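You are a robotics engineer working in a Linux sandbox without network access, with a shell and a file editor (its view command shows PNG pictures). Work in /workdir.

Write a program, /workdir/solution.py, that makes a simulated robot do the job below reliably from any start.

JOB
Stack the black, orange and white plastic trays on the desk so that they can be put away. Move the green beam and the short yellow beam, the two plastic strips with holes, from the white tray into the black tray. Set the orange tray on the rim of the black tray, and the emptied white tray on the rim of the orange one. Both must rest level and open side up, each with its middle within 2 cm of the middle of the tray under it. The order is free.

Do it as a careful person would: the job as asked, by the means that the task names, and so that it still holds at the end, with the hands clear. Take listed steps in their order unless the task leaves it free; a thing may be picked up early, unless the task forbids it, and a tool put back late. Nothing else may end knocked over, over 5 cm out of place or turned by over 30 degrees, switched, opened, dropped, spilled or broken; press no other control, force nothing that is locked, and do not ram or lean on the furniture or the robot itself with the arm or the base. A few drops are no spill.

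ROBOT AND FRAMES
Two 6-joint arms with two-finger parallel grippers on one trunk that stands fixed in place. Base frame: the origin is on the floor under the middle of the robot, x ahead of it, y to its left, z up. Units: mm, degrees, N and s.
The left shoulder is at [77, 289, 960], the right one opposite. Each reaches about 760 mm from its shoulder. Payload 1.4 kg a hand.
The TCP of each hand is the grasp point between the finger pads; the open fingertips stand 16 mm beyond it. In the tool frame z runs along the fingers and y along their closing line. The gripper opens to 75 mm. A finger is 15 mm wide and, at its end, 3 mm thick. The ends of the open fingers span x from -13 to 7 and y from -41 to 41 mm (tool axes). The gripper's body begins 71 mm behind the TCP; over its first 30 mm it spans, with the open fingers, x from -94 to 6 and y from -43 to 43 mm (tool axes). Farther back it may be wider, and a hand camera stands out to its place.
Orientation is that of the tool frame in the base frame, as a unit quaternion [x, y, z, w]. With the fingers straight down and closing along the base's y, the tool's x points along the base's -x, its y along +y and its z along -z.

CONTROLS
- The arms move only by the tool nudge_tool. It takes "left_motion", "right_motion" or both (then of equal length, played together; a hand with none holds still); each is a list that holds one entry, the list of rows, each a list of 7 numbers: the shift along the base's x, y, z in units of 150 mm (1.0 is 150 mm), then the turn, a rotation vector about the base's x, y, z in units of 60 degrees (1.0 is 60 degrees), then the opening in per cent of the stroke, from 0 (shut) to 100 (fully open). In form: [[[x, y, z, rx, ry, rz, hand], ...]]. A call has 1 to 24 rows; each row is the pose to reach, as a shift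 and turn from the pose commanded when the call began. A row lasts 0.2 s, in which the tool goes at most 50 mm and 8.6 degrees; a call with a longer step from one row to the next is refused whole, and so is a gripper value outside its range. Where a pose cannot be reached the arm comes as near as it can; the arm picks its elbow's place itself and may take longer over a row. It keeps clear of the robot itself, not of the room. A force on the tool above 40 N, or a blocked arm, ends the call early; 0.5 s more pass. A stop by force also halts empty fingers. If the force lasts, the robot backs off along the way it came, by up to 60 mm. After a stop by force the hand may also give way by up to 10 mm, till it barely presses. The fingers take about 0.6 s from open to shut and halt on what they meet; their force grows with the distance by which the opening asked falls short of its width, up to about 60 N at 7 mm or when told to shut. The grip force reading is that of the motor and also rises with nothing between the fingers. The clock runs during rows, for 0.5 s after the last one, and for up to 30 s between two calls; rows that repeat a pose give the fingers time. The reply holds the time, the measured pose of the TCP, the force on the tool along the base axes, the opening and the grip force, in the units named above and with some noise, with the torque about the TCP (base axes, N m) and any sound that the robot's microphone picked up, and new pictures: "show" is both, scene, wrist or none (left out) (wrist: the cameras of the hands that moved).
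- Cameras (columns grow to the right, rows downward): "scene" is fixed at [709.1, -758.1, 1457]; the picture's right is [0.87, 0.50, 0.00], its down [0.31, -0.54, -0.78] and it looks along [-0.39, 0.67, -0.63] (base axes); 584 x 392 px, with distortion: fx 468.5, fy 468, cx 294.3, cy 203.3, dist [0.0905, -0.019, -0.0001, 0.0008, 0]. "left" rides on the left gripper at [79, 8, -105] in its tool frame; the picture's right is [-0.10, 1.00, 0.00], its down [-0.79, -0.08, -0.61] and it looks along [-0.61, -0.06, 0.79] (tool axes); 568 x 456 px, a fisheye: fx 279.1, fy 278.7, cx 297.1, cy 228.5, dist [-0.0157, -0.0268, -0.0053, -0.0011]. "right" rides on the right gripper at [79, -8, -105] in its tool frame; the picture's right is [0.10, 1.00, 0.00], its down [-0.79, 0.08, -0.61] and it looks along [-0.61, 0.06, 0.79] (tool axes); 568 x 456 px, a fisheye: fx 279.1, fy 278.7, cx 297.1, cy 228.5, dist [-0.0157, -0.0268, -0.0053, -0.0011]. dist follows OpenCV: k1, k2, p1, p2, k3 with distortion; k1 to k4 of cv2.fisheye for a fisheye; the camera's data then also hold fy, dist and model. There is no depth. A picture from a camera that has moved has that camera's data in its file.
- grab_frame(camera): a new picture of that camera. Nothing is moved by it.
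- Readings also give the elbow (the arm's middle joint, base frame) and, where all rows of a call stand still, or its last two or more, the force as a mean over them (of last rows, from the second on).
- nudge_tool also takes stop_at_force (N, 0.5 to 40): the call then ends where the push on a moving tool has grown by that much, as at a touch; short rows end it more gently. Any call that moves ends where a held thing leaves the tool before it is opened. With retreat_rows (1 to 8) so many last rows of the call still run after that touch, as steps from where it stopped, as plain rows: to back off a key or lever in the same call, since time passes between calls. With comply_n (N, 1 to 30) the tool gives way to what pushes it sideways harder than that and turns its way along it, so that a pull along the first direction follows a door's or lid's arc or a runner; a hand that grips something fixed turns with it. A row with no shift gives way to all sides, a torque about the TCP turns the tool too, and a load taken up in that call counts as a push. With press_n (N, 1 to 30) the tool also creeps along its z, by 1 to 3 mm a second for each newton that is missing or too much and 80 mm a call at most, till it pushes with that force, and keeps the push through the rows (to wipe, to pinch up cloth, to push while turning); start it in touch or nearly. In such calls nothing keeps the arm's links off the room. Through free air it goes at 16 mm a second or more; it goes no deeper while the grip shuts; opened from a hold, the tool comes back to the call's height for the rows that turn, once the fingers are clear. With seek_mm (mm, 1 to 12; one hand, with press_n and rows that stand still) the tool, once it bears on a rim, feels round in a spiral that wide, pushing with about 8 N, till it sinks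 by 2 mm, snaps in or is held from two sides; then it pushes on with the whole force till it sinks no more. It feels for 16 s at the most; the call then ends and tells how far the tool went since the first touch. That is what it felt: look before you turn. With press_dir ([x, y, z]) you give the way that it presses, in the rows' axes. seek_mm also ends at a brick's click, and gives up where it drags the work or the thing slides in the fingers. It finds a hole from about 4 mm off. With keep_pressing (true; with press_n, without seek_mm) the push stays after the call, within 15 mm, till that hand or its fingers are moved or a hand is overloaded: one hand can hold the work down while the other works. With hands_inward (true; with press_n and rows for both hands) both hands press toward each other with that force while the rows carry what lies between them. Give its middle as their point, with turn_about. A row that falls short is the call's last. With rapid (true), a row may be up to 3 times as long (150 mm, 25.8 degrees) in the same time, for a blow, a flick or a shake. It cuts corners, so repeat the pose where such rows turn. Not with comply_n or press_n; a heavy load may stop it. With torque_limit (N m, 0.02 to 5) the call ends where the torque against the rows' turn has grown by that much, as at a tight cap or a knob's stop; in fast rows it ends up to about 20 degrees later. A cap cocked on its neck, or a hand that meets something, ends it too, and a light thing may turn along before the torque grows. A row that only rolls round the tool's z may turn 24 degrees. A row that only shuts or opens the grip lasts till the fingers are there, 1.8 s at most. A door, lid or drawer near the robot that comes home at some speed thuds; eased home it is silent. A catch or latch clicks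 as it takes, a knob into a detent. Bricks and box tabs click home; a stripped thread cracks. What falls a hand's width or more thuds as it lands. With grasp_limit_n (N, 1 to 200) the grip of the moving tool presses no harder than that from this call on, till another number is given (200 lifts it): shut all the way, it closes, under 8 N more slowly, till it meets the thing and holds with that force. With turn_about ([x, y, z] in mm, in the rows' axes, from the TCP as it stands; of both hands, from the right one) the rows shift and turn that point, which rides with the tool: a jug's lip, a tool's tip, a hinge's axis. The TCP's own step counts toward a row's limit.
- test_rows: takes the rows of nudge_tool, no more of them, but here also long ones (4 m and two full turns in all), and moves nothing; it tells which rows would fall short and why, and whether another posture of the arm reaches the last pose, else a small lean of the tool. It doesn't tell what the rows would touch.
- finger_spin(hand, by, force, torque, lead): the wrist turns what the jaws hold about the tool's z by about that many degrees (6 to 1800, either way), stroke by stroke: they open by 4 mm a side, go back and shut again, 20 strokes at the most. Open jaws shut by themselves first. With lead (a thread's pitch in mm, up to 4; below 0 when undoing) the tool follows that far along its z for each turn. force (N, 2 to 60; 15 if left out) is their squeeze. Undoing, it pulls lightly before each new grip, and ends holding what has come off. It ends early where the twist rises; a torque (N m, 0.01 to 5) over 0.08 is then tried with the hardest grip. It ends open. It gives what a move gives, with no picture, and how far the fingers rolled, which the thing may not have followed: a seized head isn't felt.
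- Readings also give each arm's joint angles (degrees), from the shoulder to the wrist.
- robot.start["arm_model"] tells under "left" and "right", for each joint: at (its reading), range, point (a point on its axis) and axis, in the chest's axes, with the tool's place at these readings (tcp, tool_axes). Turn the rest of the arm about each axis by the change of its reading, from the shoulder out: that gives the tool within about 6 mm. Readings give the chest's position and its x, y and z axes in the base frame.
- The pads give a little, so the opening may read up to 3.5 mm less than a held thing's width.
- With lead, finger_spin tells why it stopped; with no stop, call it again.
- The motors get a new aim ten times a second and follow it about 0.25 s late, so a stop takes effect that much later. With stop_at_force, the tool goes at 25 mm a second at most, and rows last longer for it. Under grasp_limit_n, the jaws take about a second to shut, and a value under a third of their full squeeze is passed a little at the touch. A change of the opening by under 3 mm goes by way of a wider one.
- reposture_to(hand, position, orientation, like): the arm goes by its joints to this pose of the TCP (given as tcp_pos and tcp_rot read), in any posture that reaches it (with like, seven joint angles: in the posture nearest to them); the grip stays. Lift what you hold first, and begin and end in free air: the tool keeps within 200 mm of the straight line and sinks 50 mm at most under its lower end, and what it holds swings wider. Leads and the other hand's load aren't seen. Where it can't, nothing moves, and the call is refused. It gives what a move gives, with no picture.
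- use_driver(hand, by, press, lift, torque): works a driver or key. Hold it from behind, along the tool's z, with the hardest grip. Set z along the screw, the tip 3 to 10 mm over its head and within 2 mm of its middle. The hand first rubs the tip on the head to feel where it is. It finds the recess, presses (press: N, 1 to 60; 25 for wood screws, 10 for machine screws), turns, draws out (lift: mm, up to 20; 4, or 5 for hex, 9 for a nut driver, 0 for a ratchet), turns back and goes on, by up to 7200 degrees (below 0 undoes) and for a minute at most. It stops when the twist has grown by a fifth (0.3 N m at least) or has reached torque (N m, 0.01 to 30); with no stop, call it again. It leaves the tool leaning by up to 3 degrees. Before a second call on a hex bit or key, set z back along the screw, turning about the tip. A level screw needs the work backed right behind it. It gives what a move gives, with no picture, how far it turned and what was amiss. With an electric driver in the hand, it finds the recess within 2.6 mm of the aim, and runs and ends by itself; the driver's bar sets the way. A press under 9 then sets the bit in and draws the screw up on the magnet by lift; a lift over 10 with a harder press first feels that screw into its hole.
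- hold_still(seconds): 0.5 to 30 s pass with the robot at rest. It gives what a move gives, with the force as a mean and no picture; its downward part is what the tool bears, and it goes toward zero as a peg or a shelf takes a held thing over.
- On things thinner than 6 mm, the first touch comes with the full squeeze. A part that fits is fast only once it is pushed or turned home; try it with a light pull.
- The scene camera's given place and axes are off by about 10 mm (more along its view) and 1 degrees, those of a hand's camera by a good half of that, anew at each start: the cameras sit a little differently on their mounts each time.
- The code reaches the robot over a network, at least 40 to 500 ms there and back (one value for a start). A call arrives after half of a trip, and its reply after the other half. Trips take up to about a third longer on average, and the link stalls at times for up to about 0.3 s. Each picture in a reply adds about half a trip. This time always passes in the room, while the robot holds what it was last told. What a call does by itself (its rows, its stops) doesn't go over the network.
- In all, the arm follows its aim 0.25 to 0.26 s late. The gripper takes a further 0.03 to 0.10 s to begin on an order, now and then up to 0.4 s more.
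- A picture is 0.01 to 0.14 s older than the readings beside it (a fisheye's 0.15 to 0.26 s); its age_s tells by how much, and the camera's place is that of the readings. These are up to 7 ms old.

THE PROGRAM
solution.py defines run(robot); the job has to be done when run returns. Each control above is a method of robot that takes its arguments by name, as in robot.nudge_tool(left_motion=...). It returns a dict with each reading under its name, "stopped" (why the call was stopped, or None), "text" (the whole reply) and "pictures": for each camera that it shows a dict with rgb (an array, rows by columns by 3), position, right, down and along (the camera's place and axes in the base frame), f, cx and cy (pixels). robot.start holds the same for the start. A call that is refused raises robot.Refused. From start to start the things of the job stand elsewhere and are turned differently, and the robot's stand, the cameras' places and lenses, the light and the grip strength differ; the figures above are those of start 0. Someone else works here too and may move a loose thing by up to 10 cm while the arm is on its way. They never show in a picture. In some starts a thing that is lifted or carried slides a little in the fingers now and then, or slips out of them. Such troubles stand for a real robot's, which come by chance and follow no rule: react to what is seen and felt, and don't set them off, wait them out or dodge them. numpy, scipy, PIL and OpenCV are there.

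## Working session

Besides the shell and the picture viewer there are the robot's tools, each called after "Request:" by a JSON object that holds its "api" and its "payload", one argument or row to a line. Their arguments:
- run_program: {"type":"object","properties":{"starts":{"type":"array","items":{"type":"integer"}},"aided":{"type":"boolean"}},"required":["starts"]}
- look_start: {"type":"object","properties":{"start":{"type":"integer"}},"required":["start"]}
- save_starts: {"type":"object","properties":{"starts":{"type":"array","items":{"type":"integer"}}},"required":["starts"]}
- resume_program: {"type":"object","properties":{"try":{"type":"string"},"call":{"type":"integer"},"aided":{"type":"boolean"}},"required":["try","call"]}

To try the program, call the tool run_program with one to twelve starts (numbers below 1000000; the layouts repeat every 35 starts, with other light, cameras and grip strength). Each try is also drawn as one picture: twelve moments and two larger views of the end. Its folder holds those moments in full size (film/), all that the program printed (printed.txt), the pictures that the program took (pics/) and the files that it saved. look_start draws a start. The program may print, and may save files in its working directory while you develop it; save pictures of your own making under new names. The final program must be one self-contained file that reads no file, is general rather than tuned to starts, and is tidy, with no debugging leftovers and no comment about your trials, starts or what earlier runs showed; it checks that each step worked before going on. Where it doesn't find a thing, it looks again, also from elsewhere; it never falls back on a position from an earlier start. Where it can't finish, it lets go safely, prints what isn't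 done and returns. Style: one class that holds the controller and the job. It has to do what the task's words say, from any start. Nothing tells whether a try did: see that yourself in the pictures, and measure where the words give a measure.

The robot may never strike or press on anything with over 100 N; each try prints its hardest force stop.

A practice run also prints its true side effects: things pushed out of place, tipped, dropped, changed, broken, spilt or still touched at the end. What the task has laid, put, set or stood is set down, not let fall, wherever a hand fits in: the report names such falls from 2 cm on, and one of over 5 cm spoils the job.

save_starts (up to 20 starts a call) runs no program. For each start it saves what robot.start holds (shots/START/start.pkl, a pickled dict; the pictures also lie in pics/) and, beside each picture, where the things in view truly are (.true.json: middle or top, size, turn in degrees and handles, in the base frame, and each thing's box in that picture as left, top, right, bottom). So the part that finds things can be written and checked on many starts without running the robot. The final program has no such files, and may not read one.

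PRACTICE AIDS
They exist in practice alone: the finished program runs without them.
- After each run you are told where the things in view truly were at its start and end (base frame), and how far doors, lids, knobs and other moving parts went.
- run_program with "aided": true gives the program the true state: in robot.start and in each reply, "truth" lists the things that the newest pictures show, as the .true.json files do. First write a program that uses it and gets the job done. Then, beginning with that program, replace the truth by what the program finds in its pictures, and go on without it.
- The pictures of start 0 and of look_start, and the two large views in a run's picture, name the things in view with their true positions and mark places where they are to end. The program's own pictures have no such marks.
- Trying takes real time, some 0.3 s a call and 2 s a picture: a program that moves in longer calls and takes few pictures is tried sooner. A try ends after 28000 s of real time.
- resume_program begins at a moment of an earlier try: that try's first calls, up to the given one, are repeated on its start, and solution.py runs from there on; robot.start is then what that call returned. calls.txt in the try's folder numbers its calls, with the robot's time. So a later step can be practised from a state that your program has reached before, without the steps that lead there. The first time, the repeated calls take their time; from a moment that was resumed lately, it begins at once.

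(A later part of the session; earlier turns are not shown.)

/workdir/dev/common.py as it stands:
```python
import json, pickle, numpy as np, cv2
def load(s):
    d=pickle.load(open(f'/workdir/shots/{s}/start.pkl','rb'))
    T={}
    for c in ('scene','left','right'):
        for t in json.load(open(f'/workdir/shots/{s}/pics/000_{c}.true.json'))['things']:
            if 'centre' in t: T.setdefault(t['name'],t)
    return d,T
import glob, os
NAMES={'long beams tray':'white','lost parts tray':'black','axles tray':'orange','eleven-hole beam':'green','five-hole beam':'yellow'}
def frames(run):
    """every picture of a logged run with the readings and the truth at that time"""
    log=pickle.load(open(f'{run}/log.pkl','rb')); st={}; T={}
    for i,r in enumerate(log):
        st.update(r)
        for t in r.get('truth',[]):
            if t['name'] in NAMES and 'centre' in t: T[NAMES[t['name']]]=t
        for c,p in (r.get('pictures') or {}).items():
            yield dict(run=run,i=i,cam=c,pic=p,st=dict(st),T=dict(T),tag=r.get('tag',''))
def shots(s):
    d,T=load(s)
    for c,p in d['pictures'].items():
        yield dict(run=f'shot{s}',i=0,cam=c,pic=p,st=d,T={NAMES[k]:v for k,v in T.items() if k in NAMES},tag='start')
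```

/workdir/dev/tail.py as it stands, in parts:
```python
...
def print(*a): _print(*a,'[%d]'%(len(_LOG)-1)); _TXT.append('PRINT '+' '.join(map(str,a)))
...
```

```bash
cd /workdir; sed -n 155,305p src/d0_class.py
```

```text
        self.play(hand, arm_chain(arm, np.array(aims + aims[-1:]))[0])
        if not touching:
            self.check_arrival(hand, joints[-1], lead)

    def check_arrival(self, hand, joints, lead):
        """Learn the joints' friction from a small miss of these angles; give up the step at a large one."""
        arm = self.arms[hand]
        reached = joints_for(arm, arm.reading)[0]
        if norm(arm_chain(arm, joints)[0][:3, 3] - arm.reading[:3, 3]) > 22:
            if not arm.load and self.tool(hand)[2, 3] > self.top():    # in free air: a stop has changed the command
                arm.command = arm_chain(arm, reached + lead)[0]
            raise RuntimeError(f"the {hand} arm has stopped short")
        if np.abs(joints - reached).max() < 2.5:
            lag = arm.lag + np.clip(joints - reached, -1, 1) * (0.4 * (lead == arm.lag) + 0.15)
            arm.lag = np.sort(np.clip(lag, JOINT_LAG - 1.2, JOINT_LAG + 1.2), 0)

    def set_opening(self, hand, opening):
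        arm = self.arms[hand]
        arm.opening = opening
        self.play(hand, [arm.command] * 2)

    def rise(self, hand):
        """Draw the hand straight up, clear of everything on the desk."""
        lacking = self.top() + 40 - self.tool(hand)[2, 3]
        if lacking > 10:
            self.move(hand, raised(self.tool(hand), lacking), pace=0.7)

    def travel(self, hand, goal, opening=STROKE, polite=True):
        """Take the empty hand to a pose, over the top of everything on the desk."""
        self.rise(hand)
        if polite:
            self.make_way(hand, goal)
        self.arms[hand].opening = opening
        lacking = self.top() + 40 - goal[2, 3]
        self.move(hand, *([raised(goal, lacking)] if lacking > 15 else []), goal)

    def make_way(self, hand, goal):
        """Send the other arm aside if it stands where this one is going."""
        if not self.arms[OTHER[hand]].load and self.room_on_way(hand, goal) < 0.8 * ARM_GAP:
            self.park(OTHER[hand])

    def park(self, hand):
        """Take the hand aside; near the other arm, it first backs straight off to its own side."""
        if norm(self.tool(hand)[:3, 3] - PARKED[hand][:3, 3]) > 40:
            self.rise(hand)
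            if self.room_on_way(hand, PARKED[hand]) < ARM_GAP:
                self.move(hand, pose(90 * np.sign(PARKED[hand][1, 3]) * Y) @ self.tool(hand))
            self.travel(hand, PARKED[hand], polite=False)

    def room_on_way(self, hand, goal):
        """How near an arm comes to the other on its way to a pose."""
        return self.gap_to(self.swept(hand, [self.tool(hand), goal]), OTHER[hand], self.tool(OTHER[hand]))

    def swept(self, hand, tools):
        """Balls that enclose an arm on its way through these poses."""
        middles, radii = arm_balls(self.arms[hand], np.array(tools))
        middles = np.concatenate([np.linspace(a, b, 4) for a, b in zip(middles, middles[1:])] + [middles[-1:]])
        return middles.reshape(-1, 3), np.tile(radii, len(middles))

    def gap_to(self, balls, hand, tools):
        """The distance of an arm at these poses from some balls."""
        middles, radii = arm_balls(self.arms[hand], tools)
        return (norm(middles[..., None, :] - balls[0]) - radii[:, None] - balls[1]).min((-1, -2))

    # ------------------------------------------------------------ looking

    def calibrate(self, hand, view):
        """Find the camera's true seat on the hand from where it sees the fingers."""
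        arm = self.arms[hand]
        arm.finger_looks.append((view, view.camera @ np.linalg.inv(arm.stated_mount), arm.width))
        arm.mount = pose(mount_error(arm.finger_looks)) @ arm.stated_mount
        arm.outlook = SimpleNamespace(**{**vars(view), "camera": arm.mount})
        for part in hand_parts(STROKE):
            arm.outlook.hidden = arm.outlook.hidden | cover(arm.outlook, part, 10)

    def look(self, camera):
        """A new view, with its camera's pose corrected and the robot's hands masked."""
        view = make_view(self.robot.grab_frame(camera=camera)["pictures"][camera])
        view.hand = camera if camera in HANDS else None
        if view.hand:
            arm = self.arms[camera]
            arm.reading = view.camera @ np.linalg.inv(arm.stated_mount)
            if arm.width > 30 and len(arm.finger_looks) < 3:
                self.calibrate(camera, SimpleNamespace(**vars(view)))
            view.camera = self.tool(camera) @ arm.mount
        for hand, arm in self.arms.items():
            for part in hand_parts(arm.width):
                view.hidden = view.hidden | cover(view, place(self.tool(hand), part), 3 if hand == camera else 6)
        return view

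    def behind(self, view, colour, guess, held=None):
        """The view with what the trays on top of this one cover masked."""
        masked = SimpleNamespace(**vars(view))
        for tray in [tray for other, tray in self.trays.items() if other != colour] + ([] if held is None else [held]):
            if tray[2, 3] > guess[2, 3] + 8:
                masked.hidden = masked.hidden | cover(view, place(tray, tray_shell()), 3)
        return masked

    def sight(self, view, colour, guess, doubts, held=None):
        """Fit a tray near a guess, with ever wider doubts; a wider one has to fit clearly better. None if none fits."""
        masked, best = self.behind(view, colour, guess, held), None
        for covariance in doubts:
            fit = fit_tray_near(masked, colour, guess, covariance)
            if fit and fit.in_view > 0.25 and fit.score > (best.score + 0.06 if best else FAIR_FIT[colour]):
                best = fit
            if best and best.score > GOOD_FIT[colour] + 0.1:
                break
        return best

    def register(self, view, colour, anew=False, held=None):
        """Find a tray in a hand's view and, as it stands level, the error of that hand's reading.

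        Its place is noted if it has moved or is to be measured anew. Returns whether it was found."""
        arm, guess = self.arms[view.hand], self.trays[colour]
        pivot, swing = self.tool(view.hand)[:3, 3], 2.2 if arm.known else 3.5
        doubts = [doubt(guess, 10, 6, 0.1, 2, pivot, swing), doubt(guess, 50, 6, 0.1, 8, pivot, swing)]
        if anew and colour in self.last_seen:
            doubts.append(doubt(guess, 25, 20, 10, 15))
        fit = self.sight(view, colour, guess, doubts, held)
        if not fit:
            return False
        if tilt_of(fit.pose) > LEANING and colour in self.last_seen:
            self.set_tray(colour, fit.pose)
            return True
        rotation = turn(np.degrees(np.cross(fit.pose[:3, 2], Z)))
        levelled = pose(pivot - rotation @ pivot, rotation) @ fit.pose
        left = yaw_of(guess) - yaw_near(levelled, guess)
        stayed = norm(levelled[:2, 3] - guess[:2, 3]) < 32 and abs(left) < 9
        if stayed:
            rotation = turn(left * (0.4 if arm.known else 1.0) * Z) @ rotation
        mend = pose(pivot - rotation @ pivot, rotation)
        found = mend @ fit.pose
        shift = np.r_[guess[:2, 3], self.seat_height(colour, found[:3, 3])] - found[:3, 3]
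        if anew or not stayed:
            shift[:2] = -arm.shift[:2] if anew else 0
        arm.twist = arm.reading[:3, :3].T @ rotation @ arm.reading[:3, :3] @ arm.twist
        arm.shift, arm.known = arm.shift + shift, True
        view.camera = pose(shift) @ mend @ view.camera
        self.set_tray(colour, level_pose(found[:3, 3] + shift, yaw_near(found, guess)), alone=not stayed)
        return True

    def refit(self, view, colour, shift, held=None):
        """The pose of a level tray in a view whose camera is known well; None if it is not seen there."""
        guess = self.trays[colour]
        fit = self.sight(view, colour, guess, [doubt(guess, shift, 1.5, 0.7, 2), doubt(guess, 45, 1.5, 0.7, 8)], held)
        if fit and (fit.score > GOOD_FIT[colour] or norm(fit.pose[:2, 3] - guess[:2, 3]) < 3 * shift):
            return level_pose([*fit.pose[:2, 3], guess[2, 3]], yaw_near(fit.pose, guess))
        return None

    def follow(self, view, colour, held=None):
        """Note it if a watched tray has shifted; give up the step if its place is in view and it is not there."""
```

```bash
cd /workdir; cat src/b_vision.py; cat dev/belief.py; cat dev/tail.py
```

```text
# ---------------------------------------------------------------- pictures

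def make_view(picture):
    """A picture with its camera, its colour masks and the maps in which edges are sought."""
    rgb = cv2.GaussianBlur(np.asarray(picture["rgb"], np.float32), (0, 0), 0.7)
    red, green, blue = np.moveaxis(rgb, -1, 0)
    peak = rgb.max(-1)
    bright = peak / np.percentile(peak, 82)
    vivid = (peak - rgb.min(-1)) / (peak + 15)
    light = np.log(rgb.mean(-1) + 10)
    warm = (red - blue) / (red + blue + 25)
    around = cv2.medianBlur(np.uint8(128 + 127 * warm[::4, ::4]), 21)
    warmer = warm - (cv2.resize(around, warm.shape[::-1]) - 128.0) / 127
    axes = np.array([picture["right"], picture["down"], picture["along"]], float).T
    view = SimpleNamespace(
        camera=pose(picture["position"], Rotation.from_matrix(axes).as_matrix()),
        focal=np.array([picture["f"], picture.get("fy", picture["f"])]),
        centre=np.array([picture["cx"], picture["cy"]]),
        dist=np.r_[picture.get("dist", []), np.zeros(5)],
        fisheye=picture.get("model") == "fisheye",
        rgb=rgb, light=light,
        edges={"white": (light - 1.2 * warm) / 0.035,
               "orange": (red - blue) / (cv2.GaussianBlur(red + blue, (0, 0), 8) + 25) / 0.06,
               "black": -light / 0.11},
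        colours={"white": (bright > 0.4) & (vivid < 0.36),
                 "orange": (warm > 0.33) & (green < 0.68 * red),
                 "black": (bright < 0.6) & (vivid < 0.4),
                 "yellow": ((warm > 0.36) | (warm > 0.16) & (warmer > 0.15) & (green > 0.52 * (red + blue)))
                 & (green > 0.66 * red) & (green < 1.05 * red),
                 "green": (green > 1.15 * red + 3) & (green > 0.57 * (red + blue) + 2),
                 "red": (red > 2.2 * green + 12) & (green < 1.3 * blue + 6)},
        hidden=np.zeros(peak.shape, np.uint8))
    if view.fisheye:
        view.hidden[:] = 1
        cv2.circle(view.hidden, tuple(int(c) for c in view.centre), int(view.focal[0]), 0, -1)
    view.hidden[:3], view.hidden[-3:], view.hidden[:, :3], view.hidden[:, -3:] = 1, 1, 1, 1
    return view


def project(view, points):
    """The pixels at which the camera sees these points."""
    local = (points - view.camera[:3, 3]) @ view.camera[:3, :3]
    k, radius = view.dist, np.hypot(local[..., 0], local[..., 1]) + 1e-9
    angle = np.minimum(np.arctan2(radius, local[..., 2]), 1.45 if view.fisheye else 0.95)
    if view.fisheye:
        square = angle * angle
        spread = angle * (1 + square * (k[0] + square * (k[1] + square * (k[2] + square * k[3]))))
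    else:
        square = np.tan(angle) ** 2
        spread = np.tan(angle) * (1 + square * (k[0] + square * (k[1] + square * k[4])))
    return local[..., :2] * (spread / radius)[..., None] * view.focal + view.centre


def rays(view, pixels):
    """The directions in which the camera sees these pixels."""
    angles = np.linspace(0, 1.2 if view.fisheye else 0.9, 200)
    probes = place(view.camera, np.c_[np.sin(angles), 0 * angles, np.cos(angles)])
    spreads = (project(view, probes)[:, 0] - view.centre[0]) / view.focal[0]
    offset = (pixels - view.centre) / view.focal
    angle = np.interp(norm(offset), spreads, angles)[..., None]
    return np.concatenate([unit(offset) * np.sin(angle), np.cos(angle)], -1) @ view.camera[:3, :3].T


def sample(image, pixels, outside=0.0):
    """An image's values at any array of pixels, interpolated."""
    flat = pixels.reshape(-1, 2).astype(np.float32)
    padded = np.zeros((-(-len(flat) // 1024) * 1024, 2), np.float32)
    padded[:len(flat)] = flat
    values = cv2.remap(image.astype(np.float32, copy=False), padded.reshape(-1, 1024, 2), None,
                       cv2.INTER_LINEAR, borderMode=cv2.BORDER_CONSTANT, borderValue=outside)
    return values.ravel()[:len(flat)].reshape(pixels.shape[:-1])


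def cover(view, points, margin):
    """Mask of the part of the picture that a convex body covers, widened by some pixels."""
    mask = np.zeros_like(view.hidden)
    ahead = points[unit(into(view.camera, points))[:, 2] > 0.2]
    if len(ahead):
        hull = cv2.convexHull(np.int32(np.round(project(view, ahead))))
        cv2.fillConvexPoly(mask, hull, 1)
        cv2.polylines(mask, [hull], True, 1, 2 * margin)
    return mask


def blobs(view, colour):
    """For each patch of a colour below the horizon: the directions in which the camera sees its pixels."""
    mask = np.uint8(view.colours[colour] & (view.hidden == 0))
    count, labels = cv2.connectedComponents(cv2.dilate(mask, np.ones((3, 3), np.uint8)))
    labels = labels * mask
    for label in np.nonzero(np.bincount(labels.ravel(), minlength=count)[1:] >= 12)[0] + 1:
        sights = rays(view, np.argwhere(labels == label)[:, ::-1].astype(float))
        if sights[:, 2].max() < -0.05:
            yield sights


def at_height(view, sights, height):
    """Where these lines of sight reach a height."""
    eye = view.camera[:3, 3]
    return eye + sights * ((height - eye[2]) / sights[..., 2:])


def mount_error(looks):
    """How far a hand's camera sits from its stated place (tool frame), from the fingers' outline.

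    Each look is a view, the tool's pose and the opening."""
    lines = [([7, 2.4, 15], [7, 7.2, -12], 10), ([7, 8.4, -14], [7, 22.2, -46], 10), ([7, 0.7, 16], [7, 1.7, 16], 3),
             ([-14.4, 0, 6], [-6, 0, 15], 4), ([-37.6, 0, -30], [-17, 0, 2], 8)]
    outline = np.vstack([np.linspace(a, b, n) for a, b, n in lines])
    along = np.vstack([np.tile(unit(np.subtract(b, a)), (n, 1)) for a, b, n in lines])
    view, tool, _ = looks[0]
    axes = tool[:3, :3].T @ view.camera[:3, :3]
    best = np.zeros(3)
    for steps, blur in ((grid(*[np.arange(-13.5, 14, 1.5)] * 2, np.arange(-30, 31, 2)), 1.6),
                        (grid(*[np.arange(-1.5, 1.6, 0.25)] * 2, np.arange(-3, 3.1, 0.5)), 0.5)):
        errors, score = best + steps @ axes.T, 0.0
        for (view, tool, opening), side in itertools.product(looks, (1, -1)):
            points = place(tool, (outline + opening / 2 * Y) * [1, side, 1])
            tangent = project(view, points + (along * [1, side, 1]) @ tool[:3, :3].T) - project(view, points)
            outward = side * unit(tangent)[:, ::-1] * [1, -1]
            pixels = project(view, points - (errors @ tool[:3, :3].T)[:, None])
            light = cv2.GaussianBlur(np.log(view.rgb.max(-1) + 10), (0, 0), blur)
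            rise = sample(light, pixels + outward) - sample(light, pixels - outward)
            rise = np.maximum(rise, -0.5 * rise)
            score = score + (rise / (rise + 0.25)).mean(1)
        best = errors[np.argmax(score)]
    return best


def tray_edges(view, colour, frames, count, reach):
    """For trays at these poses: points of the silhouette and of the rim's inner edge, how a shift of each
    shows in the picture, whether it is in view, and the strength of the picture's edges across it."""
    ring, normals = tray_outline(count)
    eye = np.einsum("kij,ki->kj", frames[:, :3, :3], view.camera[:3, 3] - frames[:, :3, 3])
    facing = eye @ normals.T > (ring * normals).sum(1)
    silhouette = ring - ROUNDING * normals + np.where(facing, ROUNDING, TRAY_HEIGHT - ROUNDING)[..., None] * Z
    rim = np.broadcast_to(ring - TRAY_WALL * normals + (TRAY_HEIGHT - ROUNDING) * Z, silhouette.shape)
    points = place(frames, np.concatenate([silhouette, rim], 1))
    tangents = np.vstack([np.cross(Z, normals), np.cross(normals, Z)]) @ np.swapaxes(frames[:, :3, :3], 1, 2)
    across = unit(np.cross(tangents, points - view.camera[:3, 3]))
    pixels = project(view, points)
    shift = project(view, points + across) - pixels
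    bleed = np.take(EDGE_BLEED[colour], np.concatenate([facing, 2 + facing], 1))
    offsets = bleed[..., None] + np.arange(-reach - 2, reach + 3)
    line = pixels[:, :, None] + offsets[..., None] * unit(shift)[:, :, None]
    profile = np.concatenate([sample(view.edges[colour], line[:, :count]),
                              sample(view.light, line[:, count:]) / 0.05], 1)
    rise = (profile[..., 3:-1] - profile[..., 1:-3]) / 2
    rise = rise - 0.5 * (profile[..., 4:] - profile[..., :-4]) / 4
    if colour == "white":
        rise[:, :count][facing] = np.maximum(rise[:, :count][facing], -0.7 * rise[:, :count][facing])
    rise = np.maximum(2 * rise, 0)
    weight = np.concatenate([np.ones(facing.shape), np.where(facing, 0.8, 0.3)], 1)
    seen = sample(view.hidden, pixels, 1.0) < 0.5
    return points, across * norm(shift)[..., None], weight, seen, rise / (1 + rise)


def tray_score(view, colour, frames, count, reach):
    """How well trays at these poses match the picture (0 to 1), and the share of their edges in view."""
    _, _, weight, seen, strength = tray_edges(view, colour, frames, count, reach)
    falloff = 1 - 0.5 * (np.arange(-reach, reach + 1) / (reach + 1)) ** 2
    match = (strength * falloff).max(-1)
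    in_view, unseen = (weight * seen).sum(1), (weight * ~seen).sum(1)
    score = ((weight * seen * match).sum(1) + 0.15 * unseen) / (in_view + 0.5 * unseen)
    return score * np.clip(colour_share(view, colour, frames) / 0.75, 0, 1), in_view / weight.sum(1)


def colour_share(view, colour, frames):
    """The share of a tray's visible area that has its colour. The black tray's floor is left out: it shines."""
    points = tray_outline(20)[0] * 0.96 + 0.6 * TRAY_HEIGHT * Z
    if colour != "black":
        points = np.vstack([points, grid([-60, -20, 20, 60], [-35, 0, 35], [0.5 * TRAY_HEIGHT])])
    pixels = project(view, place(frames, points))
    seen = sample(view.hidden, pixels, 1.0) < 0.5
    return ((sample(view.colours[colour], pixels) * seen).sum(1) + 0.4) / (seen.sum(1) + 1)


def refine_trays(view, colour, frames, anchors, stiffness, reaches):
    """Slide trays onto the picture's edges, each held to its anchor by a 6 x 6 stiffness."""
    for reach in reaches:
        points, shows, weight, seen, strength = tray_edges(view, colour, frames, 72, reach + 1)
        inner, before, after = strength[..., 1:-1], strength[..., :-2], strength[..., 2:]
        offsets = np.arange(-reach, reach + 1)
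        merit = inner * (inner >= before) * (inner >= after) * (1 - 0.5 * (offsets / (reach + 1)) ** 2)
        best = merit.argmax(-1)[..., None]
        inner, before, after, merit = (np.take_along_axis(a, best, -1)[..., 0] for a in (inner, before, after, merit))
        gap = offsets[best[..., 0]] + np.clip(0.5 * (after - before) / (2 * inner - before - after + 1e-6), -0.5, 0.5)
        slope = np.concatenate([shows, np.radians(np.cross(points - frames[:, None, :3, 3], shows))], -1)
        pull = step_between(frames, anchors) @ stiffness
        step, scale = np.zeros(pull.shape), max(0.7, 0.3 * reach)
        for width in (2 * scale, scale, scale):
            left = gap - (slope @ step[..., None])[..., 0]
            trust = 0.3 * weight * seen * merit ** 2 / (1 + (left / width) ** 2) / scale ** 2
            weighted = np.swapaxes(slope * trust[..., None], 1, 2)
            step = np.linalg.solve(weighted @ slope + stiffness, weighted @ gap[..., None] + pull[..., None])[..., 0]
        frames = moved(frames, step)
    return frames


def doubt(frame, shift, height, tilt, yaw, pivot=None, swing=0.0, slide=np.zeros(3)):
    """Covariance of a tray's pose, with what a turn of the camera about a pivot and a slide of it add."""
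    covariance = np.diag(np.square([shift, shift, height, tilt, tilt, yaw], dtype=float))
    covariance[:3, :3] += np.outer(slide, slide)
    if pivot is not None:
        lever = np.c_[np.radians(np.cross(np.eye(3), frame[:3, 3] - pivot)), np.eye(3)]
        covariance += swing ** 2 * lever.T @ lever
    return covariance


def fit_tray(view, colour, seeds, anchor, covariance):
    """The tray that fits the picture best, starting from these poses; None if none has its colour.

    Without an anchor, each seed is its own."""
    seeds = seeds[colour_share(view, colour, seeds) > 0.45]
    if not len(seeds):
        return None
    scale = view.focal[0] / norm(seeds[:, :3, 3] - view.camera[:3, 3]).mean()
    reach = int(np.clip(7 * scale, 3, 8))
    rough = np.concatenate([tray_score(view, colour, seeds[i:i + 3000], 24, reach)[0]
                            for i in range(0, len(seeds), 3000)])
    seeds = seeds[np.argsort(-rough)[:400]]
    rivals = np.tril(norm(seeds[:, None, :3, 3] - seeds[:, :3, 3]) < 45, -1).sum(1)
    seeds = seeds[rivals < 14][:32]
    stiffness = np.linalg.inv(covariance)
    anchors = seeds if anchor is None else np.broadcast_to(anchor, seeds.shape)
    frames = refine_trays(view, colour, seeds, anchors, stiffness, (reach + 3, reach, reach, 4, 3, 2, 2, 2))
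    score, in_view = tray_score(view, colour, frames, 72, 1)
    stray = step_between(anchors, frames)
    best = np.argmax(score - 0.002 * (stray @ stiffness * stray).sum(1))
    return SimpleNamespace(pose=frames[best], score=score[best], in_view=in_view[best])


def level_seeds(spots):
    """Poses of a level tray at these places, turned every way."""
    return level_pose(spots[:, None], np.arange(0, 180, 12.0)).reshape(-1, 4, 4)


def leaning_seeds(tray):
    """Poses of a tray that leans on this one or has slid into it."""
    steps = np.random.default_rng(0).uniform([-170, -170, 10, -22, -22, 0], [170, 170, 45, 22, 22, 180], (25000, 6))
    return moved(level_pose(tray[:3, 3], steps[:, 5]), steps * [1, 1, 1, 1, 1, 0])


def seen_from_above(view, frames):
    """Whether the camera looks into trays at these poses: seen edge-on, a tray fits any straight line."""
    return (unit(view.camera[:3, 3] - frames[..., :3, 3]) * frames[..., :3, 2]).sum(-1) > 0.35


def fit_tray_near(view, colour, guess, covariance):
    """The tray that fits the picture best within the doubt about a guess."""
    steps = np.random.default_rng(0).multivariate_normal(np.zeros(6), covariance, 3000)
    seeds = moved(guess, steps * np.linspace(0, 1.4, len(steps))[:, None] ** 0.3)
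    return fit_tray(view, colour, seeds, guess, covariance)


# ---- development only: the believed place of a thing is shifted while the arm is on its way
import os as _os
_R=np.random.default_rng(int.from_bytes(_os.urandom(4),'little')); _DID=set()
def _off(a,b,s=None,c=None):
    while True:
        t=_R.uniform(0,6.3); d=_R.uniform(a,b)*np.array([np.cos(t),np.sin(t),0])
        if s is None or s.trays[c][0,3]+d[0]<660: return d
def _shift(s,c,d):
    T=s.trays[c]; s.set_tray(c,level_pose(T[:3,3]+d,yaw_of(T)+_R.uniform(-5,5))); print('SHIFT',c,d)
_hv=TrayStacker.hover
def _h(s,h,c,*a):
    if c not in _DID:
        _DID.add(c)
        if c in ('green','white'): _shift(s,'white',_off(70,100,s,'white'))
        if c=='yellow': d=_off(30,45); s.beams[c]=pose(d)@s.beams[c]; print('SHIFT yellow',d)
    _hv(s,h,c,*a)
TrayStacker.hover=_h
_so=TrayStacker.set_tray_on
def _s(s,h,c,u,w):
    if u not in _DID or u=='orange' and 'pile' not in _DID:
        _DID.add('pile' if u=='orange' else u); _shift(s,u,_off(60,100,s,u))
    _so(s,h,c,u,w)
TrayStacker.set_tray_on=_s


# ======== development only ========
import pickle as _pk, traceback as _tb, time as _tm
_LOG=[]; _TXT=[]
np.set_printoptions(precision=1,suppress=True,linewidth=200)
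def note(*a): _TXT.append('  '+' '.join('%.2f'%x if isinstance(x,float) else str(x) for x in a))
def _meddle(k): return k
class _Proxy:
    def __init__(s,r): s._r=r; s.start=r.start; s.Refused=r.Refused; s.n=0; _LOG.append(dict(r.start))
    def __getattr__(s,n):
        f=getattr(s._r,n)
        def g(**k):
            if n=='nudge_tool': k=_meddle(k)
            r=f(**k); s.n+=1; d=dict(r); d['call']=n; d['args']=k; _LOG.append(d)
            if n=='grab_frame': _TXT.append(f"[{s.n}] look {k['camera']}")
            elif 'time_s' in r:
                h='left' if 'left_motion' in k else 'right'
                _TXT.append(f"[{s.n}] t={r['time_s']} {h} rows={len(k.get(h+'_motion',[[]])[0])} p={r[h+'_tcp_pos']} F={r[h+'_contact_force']} w={r[h+'_grip_width']}"+(f" STOP {r['stopped']}" if r['stopped'] else ''))
            return r
        return g
def _wrap(name,after):
    f=getattr(TrayStacker,name)
    def g(self,*a,**k):
        r=f(self,*a,**k); after(self,r,*a,**k); return r
    setattr(TrayStacker,name,g)
def _p(T): return np.r_[T[:3,3],yaw_of(T)]
_wrap('move',lambda s,r,h,*g,**k: note('miss',step_between(s.tool(h),g[-1]),'ang',pointing_angles(g[-1])))
_wrap('register',lambda s,r,v,c,**k: note('register',c,r,_p(s.trays[c]),'twist',turn_of(s.arms[v.hand].twist),'shift',s.arms[v.hand].shift))
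_wrap('find_ball',lambda s,r,v: note('ball',s.ball))
_wrap('find_beam',lambda s,r,v,c: note('beam',c,r,_p(s.beams[c]) if c in s.beams else None))
_wrap('plan_beam',lambda s,r,*a: note('plan',*a,r[0][:3,3],pointing_angles(r[0]),float(r[1])))
_wrap('plan_tray',lambda s,r,*a: note('plan',*a,r[0][:3,3],pointing_angles(r[0]),float(r[1])))
_fit=fit_tray
def fit_tray(view,colour,*a):
    r=_fit(view,colour,*a)
    note('fit',colour,*([float(r.score),float(r.in_view),_p(r.pose),'tilt %.1f'%tilt_of(r.pose)] if r else [None]))
    if r and _LOG: _LOG[-1].setdefault('fits',[]).append((colour,r.pose,view.camera.copy(),r.score,np.packbits(view.hidden)))
    return r
_print=print
def print(*a): _print(*a,'[%d]'%(len(_LOG)-1)); _TXT.append('PRINT '+' '.join(map(str,a)))
_run=run
def run(robot):
    t0=_tm.process_time()
    try: _run(_Proxy(robot))
    except Exception: _TXT.append(_tb.format_exc()); _print(_tb.format_exc()[-120:])
    finally:
        _TXT.append('cpu %.0f'%(_tm.process_time()-t0))
        _pk.dump(_LOG,open('log.pkl','wb')); open('trace.txt','w').write('\n'.join(_TXT)+'\n')
_wrap('plan_draw',lambda s,r,*a: note('plan draw',*a,r[0][:3,3],pointing_angles(r[0]),r[1]))
_wrap('viewpoint',lambda s,r,*a: note('viewpoint',r[0][:3,3],float(r[1])))
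_wrap('set_tray',lambda s,r,c,t,**k: note('set',c,_p(s.trays[c]),k))
```

```bash
cd /workdir/dev; cat tr.py; python3 tr.py 026_start19 108 150 'miss|ball|viewpoint' | cut -c1-190 | head -150
```

```text
"""tr.py run from to: trace lines with the truth's changes"""
import sys,glob,pickle,re,numpy as np
from common import NAMES
run=sorted(glob.glob(f'/workdir/runs/{sys.argv[1]}'+('' if 'start' in sys.argv[1] else '*')))[-1]
a,b=(int(sys.argv[2]),int(sys.argv[3])) if len(sys.argv)>3 else (0,9999)
skip=sys.argv[4] if len(sys.argv)>4 else None
log=pickle.load(open(run+'/log.pkl','rb')); T={}; ch={}
for i,r in enumerate(log):
    for t in r.get('truth',[]):
        if t['name'] in NAMES and 'centre' in t:
            n=NAMES[t['name']]; v=np.r_[t['centre'],t['yaw']]
            if n in T and np.abs(T[n]-v).max()>1.5: ch.setdefault(i,[]).append('%s->%s'%(n,np.round(v).astype(int).tolist())); T[n]=v
            T.setdefault(n,v)
n=0
for l in open(run+'/trace.txt'):
    m=re.match(r'\[(\d+)\]',l)
    if m: n=int(m.group(1))
    if a<=n<=b and not (skip and re.search(skip,l)):
        print(re.sub(r' +',' ',l.rstrip())[:130]+(' TRUE '+' '.join(ch[n]) if m and n in ch else ''))
[108] look left
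 fit orange 0.71 0.96 [489. -3.6 793.4 75.6] tilt 4.2
 set orange [485.2 16.7 780. 76.8] {'alone': False}
 register orange True [485.2 16.7 780. 76.8] twist [2. 2.6 3.6] shift [ 3.8 7.6 -5.5]
 fit black 0.51 0.26 [486.7 15.4 739.9 167.5] tilt 0.0
 fit black 0.51 0.26 [486.8 15.5 739.9 167.6] tilt 0.0
 set black [486.7 15.4 740. 167.5] {'alone': True}
[109] look right
 fit white 0.33 0.64 [ 470.8 -126.6 756.5 90.8] tilt 3.4
 fit white 0.59 0.56 [ 533.8 -176.7 739.1 90.9] tilt 0.1
 set white [ 533.8 -176.6 740. 90.9] {'alone': True}
 register white True [ 533.8 -176.6 740. 90.9] twist [-0.2 -1.7 -0.3] shift [0. 0. 2.5]
PRINT a thing has been moved
[110] t=288.8 left rows=14 p=[325.0, 342.9, 936.7] F=[3.0, -0.3, 0.1] w=74.2
[111] t=290.5 right rows=5 p=[402.5, -124.1, 856.9] F=[0.7, -0.6, -2.2] w=35.9
[112] t=295.4 right rows=21 p=[328.7, -350.6, 928.2] F=[1.1, -0.1, -1.0] w=74.8
 plan left orange None [ 2.9 63.8 31. ] [180. 6.1 0. ] 4.11
 plan right orange None [-59. 63.8 31. ] [ 0. 46. 0.] 1547.93
[113] t=302.9 left rows=15 p=[466.1, 43.8, 947.6] F=[1.6, -1.3, 1.3] w=74.2
[114] look left
 fit orange 0.69 1.00 [484.8 1.7 782.8 77.3] tilt 3.4
 set orange [481.9 3.6 780. 77.1] {'alone': False}
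 register orange True [481.9 3.6 780. 77.1] twist [-1.1 3.1 5. ] shift [ 0. 0. -5.7]
 fit white 0.61 0.70 [ 526.2 -193.4 739.2 89.7] tilt 0.2
 fit white 0.61 0.70 [ 526.4 -193.8 739. 89.4] tilt 0.1
 set white [ 526.2 -193.4 740. 89.7] {}
 plan left orange None [ 5. 63.8 31. ] [180. 11.9 0. ] 4.37
[115] t=311.0 left rows=21 p=[421.5, 21.9, 868.2] F=[-3.7, 2.5, 0.0] w=35.6
[116] look left
 fit orange 0.66 0.92 [481.8 7.7 783.5 76.5] tilt 2.6
 set orange [481.9 3.6 780. 76.7] {'alone': False}
 register orange True [481.9 3.6 780. 76.7] twist [0.5 1. 4.4] shift [ 2.9 -2.1 -7.6]
[117] t=314.2 left rows=7 p=[418.5, 25.3, 839.5] F=[-0.7, 0.1, 1.1] w=35.6
[118] look left
 fit orange 0.66 0.90 [481.9 4. 778.6 76.9] tilt 1.7
 set orange [481.9 3.6 780. 76.8] {'alone': False}
 register orange True [481.9 3.6 780. 76.8] twist [2.1 1. 4.1] shift [ 4.5 -2.7 -4.4]
[119] t=317.5 left rows=6 p=[416.7, 26.1, 814.8] F=[-0.2, -0.4, 2.4] w=35.6
[120] t=319.2 left rows=2 p=[416.2, 26.7, 812.8] F=[-2.3, 2.6, 1.9] w=2.1
[121] t=320.9 left rows=5 p=[412.5, 29.6, 837.8] F=[-0.2, -0.1, -3.3] w=2.3 TRUE orange->[481, 19, 822, -103]
[122] t=324.2 left rows=13 p=[407.6, 251.2, 839.2] F=[6.5, -2.0, -2.0] w=2.3 TRUE orange->[473, 237, 825, -96]
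[123] t=327.3 left rows=12 p=[406.7, 420.4, 841.7] F=[-4.1, -1.4, -0.4] w=2.3 TRUE orange->[474, 405, 830, -90]
[124] t=329.8 left rows=9 p=[411.1, 421.0, 776.9] F=[-0.6, -0.2, 2.3] w=2.3 TRUE orange->[478, 406, 766, -90]
[125] t=331.1 left rows=2 p=[409.1, 420.3, 774.5] F=[0.4, 1.1, 1.6] w=26.4 TRUE orange->[478, 405, 760, -90]
[126] t=333.0 left rows=6 p=[411.7, 420.6, 837.4] F=[1.9, 1.0, -2.3] w=26.4
 plan left green [-30.3 2.1 19.6] [ 0. 41.5 -11.3] 15.77
 plan right green [-14.9 0.7 19.9] [ 0. 24. -3.6] 5.16
[127] t=341.4 right rows=12 p=[493.6, -179.4, 883.9] F=[-1.9, -0.1, -0.6] w=74.8
[128] look right
 fit white 0.76 0.98 [ 534.3 -185.5 740.9 90.6] tilt 3.0
 set white [ 531.8 -178.6 740. 90.2] {'alone': False}
 register white True [ 531.8 -178.6 740. 90.2] twist [-1.4 1. 0.2] shift [0. 0. 2.4]
 fit black 0.48 0.39 [486.1 14.7 740. 168.6] tilt 0.1
 fit black 0.48 0.39 [486.2 14.7 739.9 168.7] tilt 0.0
 set black [486.1 14.7 740. 168.6] {}
 beam green True [531.3 16. 744. 13.8]
 plan right green [-19. 0. 19.5] [ 0. 24.7 -0. ] 2.14
[129] t=348.6 right rows=15 p=[514.3, 12.5, 824.3] F=[-4.9, -4.5, 0.9] w=31.7
[130] look right
 fit black 0.69 0.74 [488.8 18.7 741.1 167.3] tilt 1.3
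 set black [486.1 14.7 740. 167.8] {'alone': False}
 register black True [486.1 14.7 740. 167.8] twist [-2.7 0.5 0.3] shift [-2.9 -5.7 1.3]
 beam green True [488.1 3.7 744. 9.9]
PRINT a thing has been moved
[131] t=354.7 left rows=21 p=[326.9, 353.1, 937.0] F=[2.8, 0.9, 0.6] w=74.4
[132] t=359.0 right rows=18 p=[333.3, -343.9, 929.7] F=[1.5, 0.6, -0.7] w=74.7
 plan left orange black [ 0. 63.8 31. ] [180. -0. 0.] 0.01
 plan right orange black [-59. 63.8 31. ] [ 0. 46. 0.] 1343.94
[133] t=363.8 left rows=10 p=[469.1, 457.3, 885.6] F=[-4.9, -3.4, -1.1] w=74.4
[134] look left
 fit orange 0.66 0.96 [487. 407.7 737.7 90.1] tilt 1.6
 set orange [478.9 412.1 740. 90.1] {'alone': False}
 register orange True [478.9 412.1 740. 90.1] twist [1.5 2.4 4.3] shift [ 0. 0. -1.3]
 plan left orange black [ 0. 63.8 31. ] [180. -0. 0.] 0.01
[135] t=370.6 left rows=21 p=[415.7, 411.9, 820.7] F=[3.8, 0.9, -1.5] w=35.6 TRUE orange->[523, 319, 760, -90]
[136] t=375.6 right rows=17 p=[564.9, -163.8, 932.0] F=[-13.2, -1.2, -3.1] w=74.7
[137] look right
 fit black 0.70 1.00 [470.8 6.2 739.8 169.5] tilt 3.1
 set black [486.1 14.7 740. 168.8] {'alone': False}
 register black True [486.1 14.7 740. 168.8] twist [-0.4 -1.6 -0.5] shift [ 0.3 -2. 2.5]
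[138] look left
 fit orange 0.16 0.76 [509.7 411. 752.3 87.7] tilt 3.5
 fit orange 0.56 0.63 [521.2 330. 738. 89.1] tilt 3.7
 set orange [520.2 325. 740. 89.1] {'alone': True}
 register orange True [520.2 325. 740. 89.1] twist [ 2.4 -1.1 4.2] shift [ 0. 0. -3.3]
PRINT a thing has been moved
[139] t=378.5 left rows=3 p=[416.0, 411.7, 834.7] F=[-0.3, 0.3, -2.3] w=35.6
[140] t=383.6 left rows=22 p=[330.1, 350.0, 934.6] F=[3.0, 1.1, 0.4] w=74.4
[141] t=388.4 right rows=20 p=[328.1, -349.0, 927.8] F=[2.7, 0.4, 1.0] w=74.7
 plan left orange black [ 0. 63.8 31. ] [ 0. -0. 0.] 0.06
 plan right orange black [-59. 63.8 31. ] [ 0. 46. 0.] 601.22
[142] t=392.8 left rows=10 p=[508.2, 317.2, 892.9] F=[0.9, -0.4, -0.3] w=74.4
[143] look left
 fit orange 0.65 0.98 [536.9 312. 740.3 89.2] tilt 4.7
 set orange [525.5 316.7 740. 89.2] {'alone': False}
 register orange True [525.5 316.7 740. 89.2] twist [-0.1 2.8 4.9] shift [ 0. 0. -1.8]
 fit black 0.58 0.52 [485.4 15.1 740. 167.2] tilt 0.2
 fit black 0.58 0.52 [485.5 15. 740. 166.9] tilt 0.1
 set black [485.4 15.1 740. 167.2] {}
 plan left orange black [ 0. 63.8 31. ] [ 0. -0. 0.] 0.07
[144] t=399.7 left rows=21 p=[460.8, 317.2, 821.9] F=[1.2, -0.3, -0.7] w=35.5
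[145] t=403.5 right rows=11 p=[468.0, -177.6, 954.5] F=[-4.7, -1.8, -1.1] w=74.7
[146] look right
 fit black 0.78 1.00 [491.5 13.9 738.2 168.1] tilt 1.2
 set black [485.4 15.1 740. 167.8] {'alone': False}
 register black True [485.4 15.1 740. 167.8] twist [-1. -0.8 0.3] shift [-2.6 -2.1 3.5]
[147] look left
 fit orange 0.70 0.89 [530.8 320. 744. 89.2] tilt 3.2
 set orange [525.5 316.7 740. 89.2] {'alone': False}
 register orange True [525.5 316.7 740. 89.2] twist [-1.8 0.2 4.9] shift [-2.8 -6.8 -3.8]
[148] t=408.0 left rows=7 p=[464.8, 324.3, 793.8] F=[0.5, -0.3, 1.5] w=35.5
[149] look left
 fit orange 0.62 0.88 [524.8 317.2 739.4 89.2] tilt 0.4
 set orange [525.5 316.7 740. 89.2] {'alone': False}
 register orange True [525.5 316.7 740. 89.2] twist [-1.7 0.6 4.9] shift [-2.1 -6.9 -3.3]
[150] t=410.9 left rows=5 p=[463.4, 323.3, 773.7] F=[0.2, -0.2, 1.7] w=35.5
```

```bash
cd /workdir; ls shots | tr '\n' ' '; echo; ls shots/0 shots/0/pics; python3 - <<'E'
import json,glob,numpy as np,collections
D=collections.defaultdict(list)
for f in sorted(glob.glob('/workdir/shots/*/pics/*scene*.true.json')):
    j=json.load(open(f))
    if isinstance(j,dict): j=j.get('things',j)
    for t in j:
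        p=t.get('centre') or t.get('top') or t.get('middle')
        if p is not None and len(p)==3: D[t['name']].append(p)
for n,v in D.items():
    v=np.array(v); print(n,len(v),v.min(0).round(),v.max(0).round())
E
```

```text
0 1 10 11 12 13 14 15 16 17 18 19 2 20 21 22 23 24 25 26 27 28 29 3 30 31 32 33 34 4 5 6 7 8 9 
shots/0:
pics
start.pkl

shots/0/pics:
000_left.json
000_left.png
000_left.true.json
000_right.json
000_right.png
000_right.true.json
000_scene.json
000_scene.png
000_scene.true.json
eleven-hole beam 35 [ 500. -280.  749.] [ 600. -180.  749.]
lost parts tray 70 [455. -45. 743.] [649. 158. 760.]
five-hole beam 35 [ 455. -280.  749.] [ 555. -180.  749.]
axles tray 35 [405. 182. 760.] [656. 405. 760.]
long beams tray 35 [ 480. -280.  760.] [ 580. -180.  760.]
main keyboard first control key 34 [ 387. -569.  757.] [ 487. -469.  757.]
main keyboard first system key 34 [ 393. -592.  757.] [ 493. -492.  757.]
main keyboard first shift key 34 [ 408. -573.  757.] [ 508. -473.  757.]
main keyboard first alt key 33 [ 400. -615.  757.] [ 500. -515.  757.]
main keyboard caps lock key 34 [ 425. -564.  757.] [ 525. -463.  757.]
main keyboard letter z key 33 [ 416. -603.  757.] [ 516. -503.  757.]
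main keyboard letter a key 33 [ 432. -589.  757.] [ 532. -489.  757.]
main keyboard letter x key 33 [ 421. -621.  757.] [ 521. -521.  757.]
main keyboard tab key 24 [ 442. -556.  757.] [ 542. -456.  757.]
main keyboard letter s key 30 [ 437. -607.  757.] [ 537. -507.  757.]
main keyboard letter q key 4 [ 449. -529.  757.] [ 449. -479.  757.]
main keyboard letter c key 10 [ 427. -590.  757.] [ 527. -539.  757.]
red ball 2 [ 520. -418.  766.] [ 570. -368.  766.]
main keyboard grave key 1 [ 459. -446.  757.] [ 459. -446.  757.]
main keyboard escape key 1 [ 485. -439.  757.] [ 485. -439.  757.]
main keyboard digit one key 1 [ 464. -464.  757.] [ 464. -464.  757.]
```

```bash
cd /workdir; cat src/c_arm.py; grep -n "last_seen" src/*.py
```

```text
# ---------------------------------------------------------------- arms and room to move

def make_arm(start, hand):
    """An arm's measures from its model, and what is learnt about it on the way.

    Its joints here: azimuth, shoulder from upright, elbow from straight, wrist pitch, wrist yaw, roll."""
    model = start["arm_model"][hand]
    real = [i for i, axis in enumerate(model["axis"]) if np.any(axis)]
    point, axis, limits = (np.array(model[key], float)[real] for key in ("point", "axis", "range"))
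    point, tcp = point + start["chest position"], np.add(model["tcp"], start["chest position"])
    wrist = point[4] + axis[4] * ((point[5] - point[4]) @ axis[4])
    arm = SimpleNamespace(
        base=np.r_[point[0, :2], point[1, 2]], shoulder=norm(point[1, :2] - point[0, :2]),
        links=norm(np.diff([*point[1:4], wrist], axis=0)), wrist=np.array(model["tool_axes"]) @ (wrist - tcp))
    joints = joints_for(arm, pose(tcp, np.array(model["tool_axes"]).T))[0]
    arm.limits = limits + (joints - np.array(model["at"])[real])[:, None]
    arm.limits[[0, 2, 4, 5]] = [-100, 100], [8, 150], limits[4] - limits[4].mean(), limits[5]
    return arm


def joints_for(arm, tools):
    """Joint angles for tool poses, and by how many mm the arm could still stretch."""
    wrist = tools[..., :3, :3] @ arm.wrist + tools[..., :3, 3] - arm.base
    azimuth = np.arctan2(wrist[..., 1], wrist[..., 0])
    local = turn(np.multiply.outer(-np.degrees(azimuth), Z)) @ tools[..., :3, :3]
    pitch = np.arctan2(local[..., 0, 2], local[..., 2, 2]) % (2 * np.pi)
    yaw = np.arcsin(np.clip(-local[..., 1, 2], -1, 1))
    roll = np.arctan2(local[..., 1, 0], local[..., 1, 1])
    upper, lower, last = arm.links
    out = norm(wrist[..., :2]) - arm.shoulder - last * np.sin(pitch)
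    up = wrist[..., 2] - last * np.cos(pitch)
    span = np.hypot(out, up)
    elbow = np.arccos(np.clip((span ** 2 - upper ** 2 - lower ** 2) / (2 * upper * lower), -1, 0.99))
    shoulder = np.arctan2(out, up) - np.arctan2(lower * np.sin(elbow), upper + lower * np.cos(elbow))
    joints = np.stack([azimuth, shoulder, elbow, pitch - shoulder - elbow, yaw, roll], -1)
    return np.degrees(joints), upper + lower - span


def arm_chain(arm, joints):
    """The tool's pose for these joint angles, and the places of shoulder, elbow and both wrist joints."""
    rotation = turn(np.multiply.outer(joints[..., 0], Z))
    points = [arm.base + arm.shoulder * rotation[..., 0]]
    for index, length in enumerate(arm.links):
        rotation = rotation @ turn(np.multiply.outer(joints[..., index + 1], Y))
        points.append(points[-1] + length * rotation[..., 2])
    rotation = rotation @ turn(np.multiply.outer(joints[..., 4], X)) @ turn(np.multiply.outer(joints[..., 5], Z))
    return pose(points[-1] - rotation @ arm.wrist, rotation), points


def arm_balls(arm, tools):
    """Balls that enclose the hand and the forearm: middles and radii."""
    hand = np.array([[-5, 0, -5, 25], [-20, 0, -45, 45], [-15, 0, -85, 50], [-65, 0, -85, 50],
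                     [75, 0, -110, 25], [-44, 0, -135, 45], [-60, 0, -175, 60]])
    _, (_, elbow, wrist, _) = arm_chain(arm, joints_for(arm, tools)[0])
    forearm = np.stack([wrist + share * (elbow - wrist) for share in (0, 0.25, 0.5, 0.75, 1)], -2)
    return np.concatenate([place(tools, hand[:, :3]), forearm], -2), np.r_[hand[:, 3], [50] * 5]


def pointing(heading, lean, side=0.0):
    """Tool orientation: fingers down, camera facing the heading, leaning that way and to the side."""
    heading, lean, side = np.broadcast_arrays(heading, lean, side)
    return (turn(np.multiply.outer(heading, Z)) @ turn(np.multiply.outer(-lean, Y))
            @ turn(np.multiply.outer(side, X)) @ np.diag([-1.0, 1.0, -1.0]))


def pointing_angles(tool):
    """A tool's heading, lean and lean to the side."""
    return Rotation.from_matrix(tool[:3, :3] * [-1, 1, -1]).as_euler("ZYX", degrees=True) * [1, -1, 1]


def raised(frame, height):
    return pose(frame[..., :3, 3] + np.multiply.outer(height, Z), frame[..., :3, :3])


def lack(value, wanted, scale):
    """Cost of a value that falls short of what is wanted."""
    return (np.maximum(wanted - value, 0) / scale) ** 2


def outside_tray(local):
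    """Signed distance, seen from above, of points in a tray's frame from its outline."""
    beyond = np.abs(local[..., :2]) - (TRAY_HALF - TRAY_CORNER)
    return norm(np.maximum(beyond, 0)) + np.minimum(beyond.max(-1), 0) - TRAY_CORNER


def on_desk(point):
    return ((point[:2] > DESK_AREA[:, 0]) & (point[:2] < DESK_AREA[:, 1])).all()


def gap_to_walls(tray, points):
    """The distance of points from a tray's walls."""
    local = into(tray, points)
    aside = np.maximum(np.abs(outside_tray(local) + TRAY_WALL / 2) - TRAY_WALL / 2, 0)
    return np.hypot(aside, np.maximum(local[..., 2] - TRAY_HEIGHT, 0))


def screened(tray, eyes, points):
    """Which of these points a wall of the tray hides from each eye; points on the tray itself are not counted."""
    eyes, points = into(tray, eyes), into(tray, points)
    share = np.clip((TRAY_HEIGHT - points[:, 2:]) / (eyes[..., 2:] - points[:, 2:]), 0, 1)
    side, at_rim = outside_tray(points), outside_tray(points + share * (eyes - points))
    return (side < -TRAY_WALL) & (at_rim > -TRAY_WALL) | (side > 1) & (at_rim < 0)


def beam_axis(colour):
    """Points along a beam's axis; its pose is that of the middle of its underside."""
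    return np.outer(np.linspace(-0.5, 0.5, 7), X * (BEAM_LENGTH[colour] - BEAM_WIDTH)) + BEAM_WIDTH / 2 * Z


def hand_probes(opening):
    """Small balls on the fingers, the gripper's body and the camera: middles and radii."""
    tips = [[7, 0, 16], [-5, 0, 16], [7, 2, 16], [-5, 2, 16]]
    roots = [[7, 0, -62], [-55, 0, -62], [7, 23, -50], [-45, 23, -50]]
    edges = np.linspace(tips, roots, 7).reshape(-1, 3)
    fingers = np.vstack([edges + opening / 2 * Y, (edges + opening / 2 * Y) * [1, -1, 1]])
    others = np.vstack([grid([7, -45, -94], [-45, 0, 45], [-68], [0]), [[79, 0, -108, 22], [40, 0, -115, 12]]])
    return np.vstack([fingers, others[:, :3]]), np.r_[np.zeros(len(fingers)), others[:, 3]]


def cheapest(random, cost, low, high, count=4000):
    """The numbers between these bounds that cost least, and their cost."""
    low, high = np.array(low, float), np.array(high, float)
    tries = random.uniform(low, high, (count, len(low)))
    for scale in (0.1, 0.06, 0.03, 0.015):
        best = tries[np.argsort(cost(tries))[:40]]
        near = np.repeat(best, 25, 0)
        tries = np.vstack([best, np.clip(near + random.normal(0, scale, near.shape) * (high - low), low, high)])
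    costs = cost(tries)
    return tries[costs.argmin()], costs.min()


PARKED = {"left": pose([330, 350, 930], pointing(0, 10)), "right": pose([330, -350, 930], pointing(0, 10))}


src/d0_class.py:10:        self.last_seen = {}                   # where the things that have been lost were last
src/d0_class.py:87:            self.last_seen[colour] = self.poses_of(colour).pop(colour)[:3, 3]
src/d0_class.py:134:            self.last_seen[load.colour] = ((before + self.tool(hand)) / 2 @ np.linalg.inv(load.grip))[:3, 3]
src/d0_class.py:271:        if anew and colour in self.last_seen:
src/d0_class.py:276:        if tilt_of(fit.pose) > LEANING and colour in self.last_seen:
src/d0_class.py:321:        for tray in self.trays.values() if colour in self.last_seen else ():
src/d0_class.py:329:            if tilt_of(tray) < LEANING or colour not in self.last_seen:
src/d0_class.py:330:                height = self.seat_height(colour, tray[:3, 3]) if colour in self.last_seen else DESK
src/e_job.py:13:        spots = [self.last_seen[colour] * [1, 1, 0] for colour in self.missing() if colour in self.last_seen]
```

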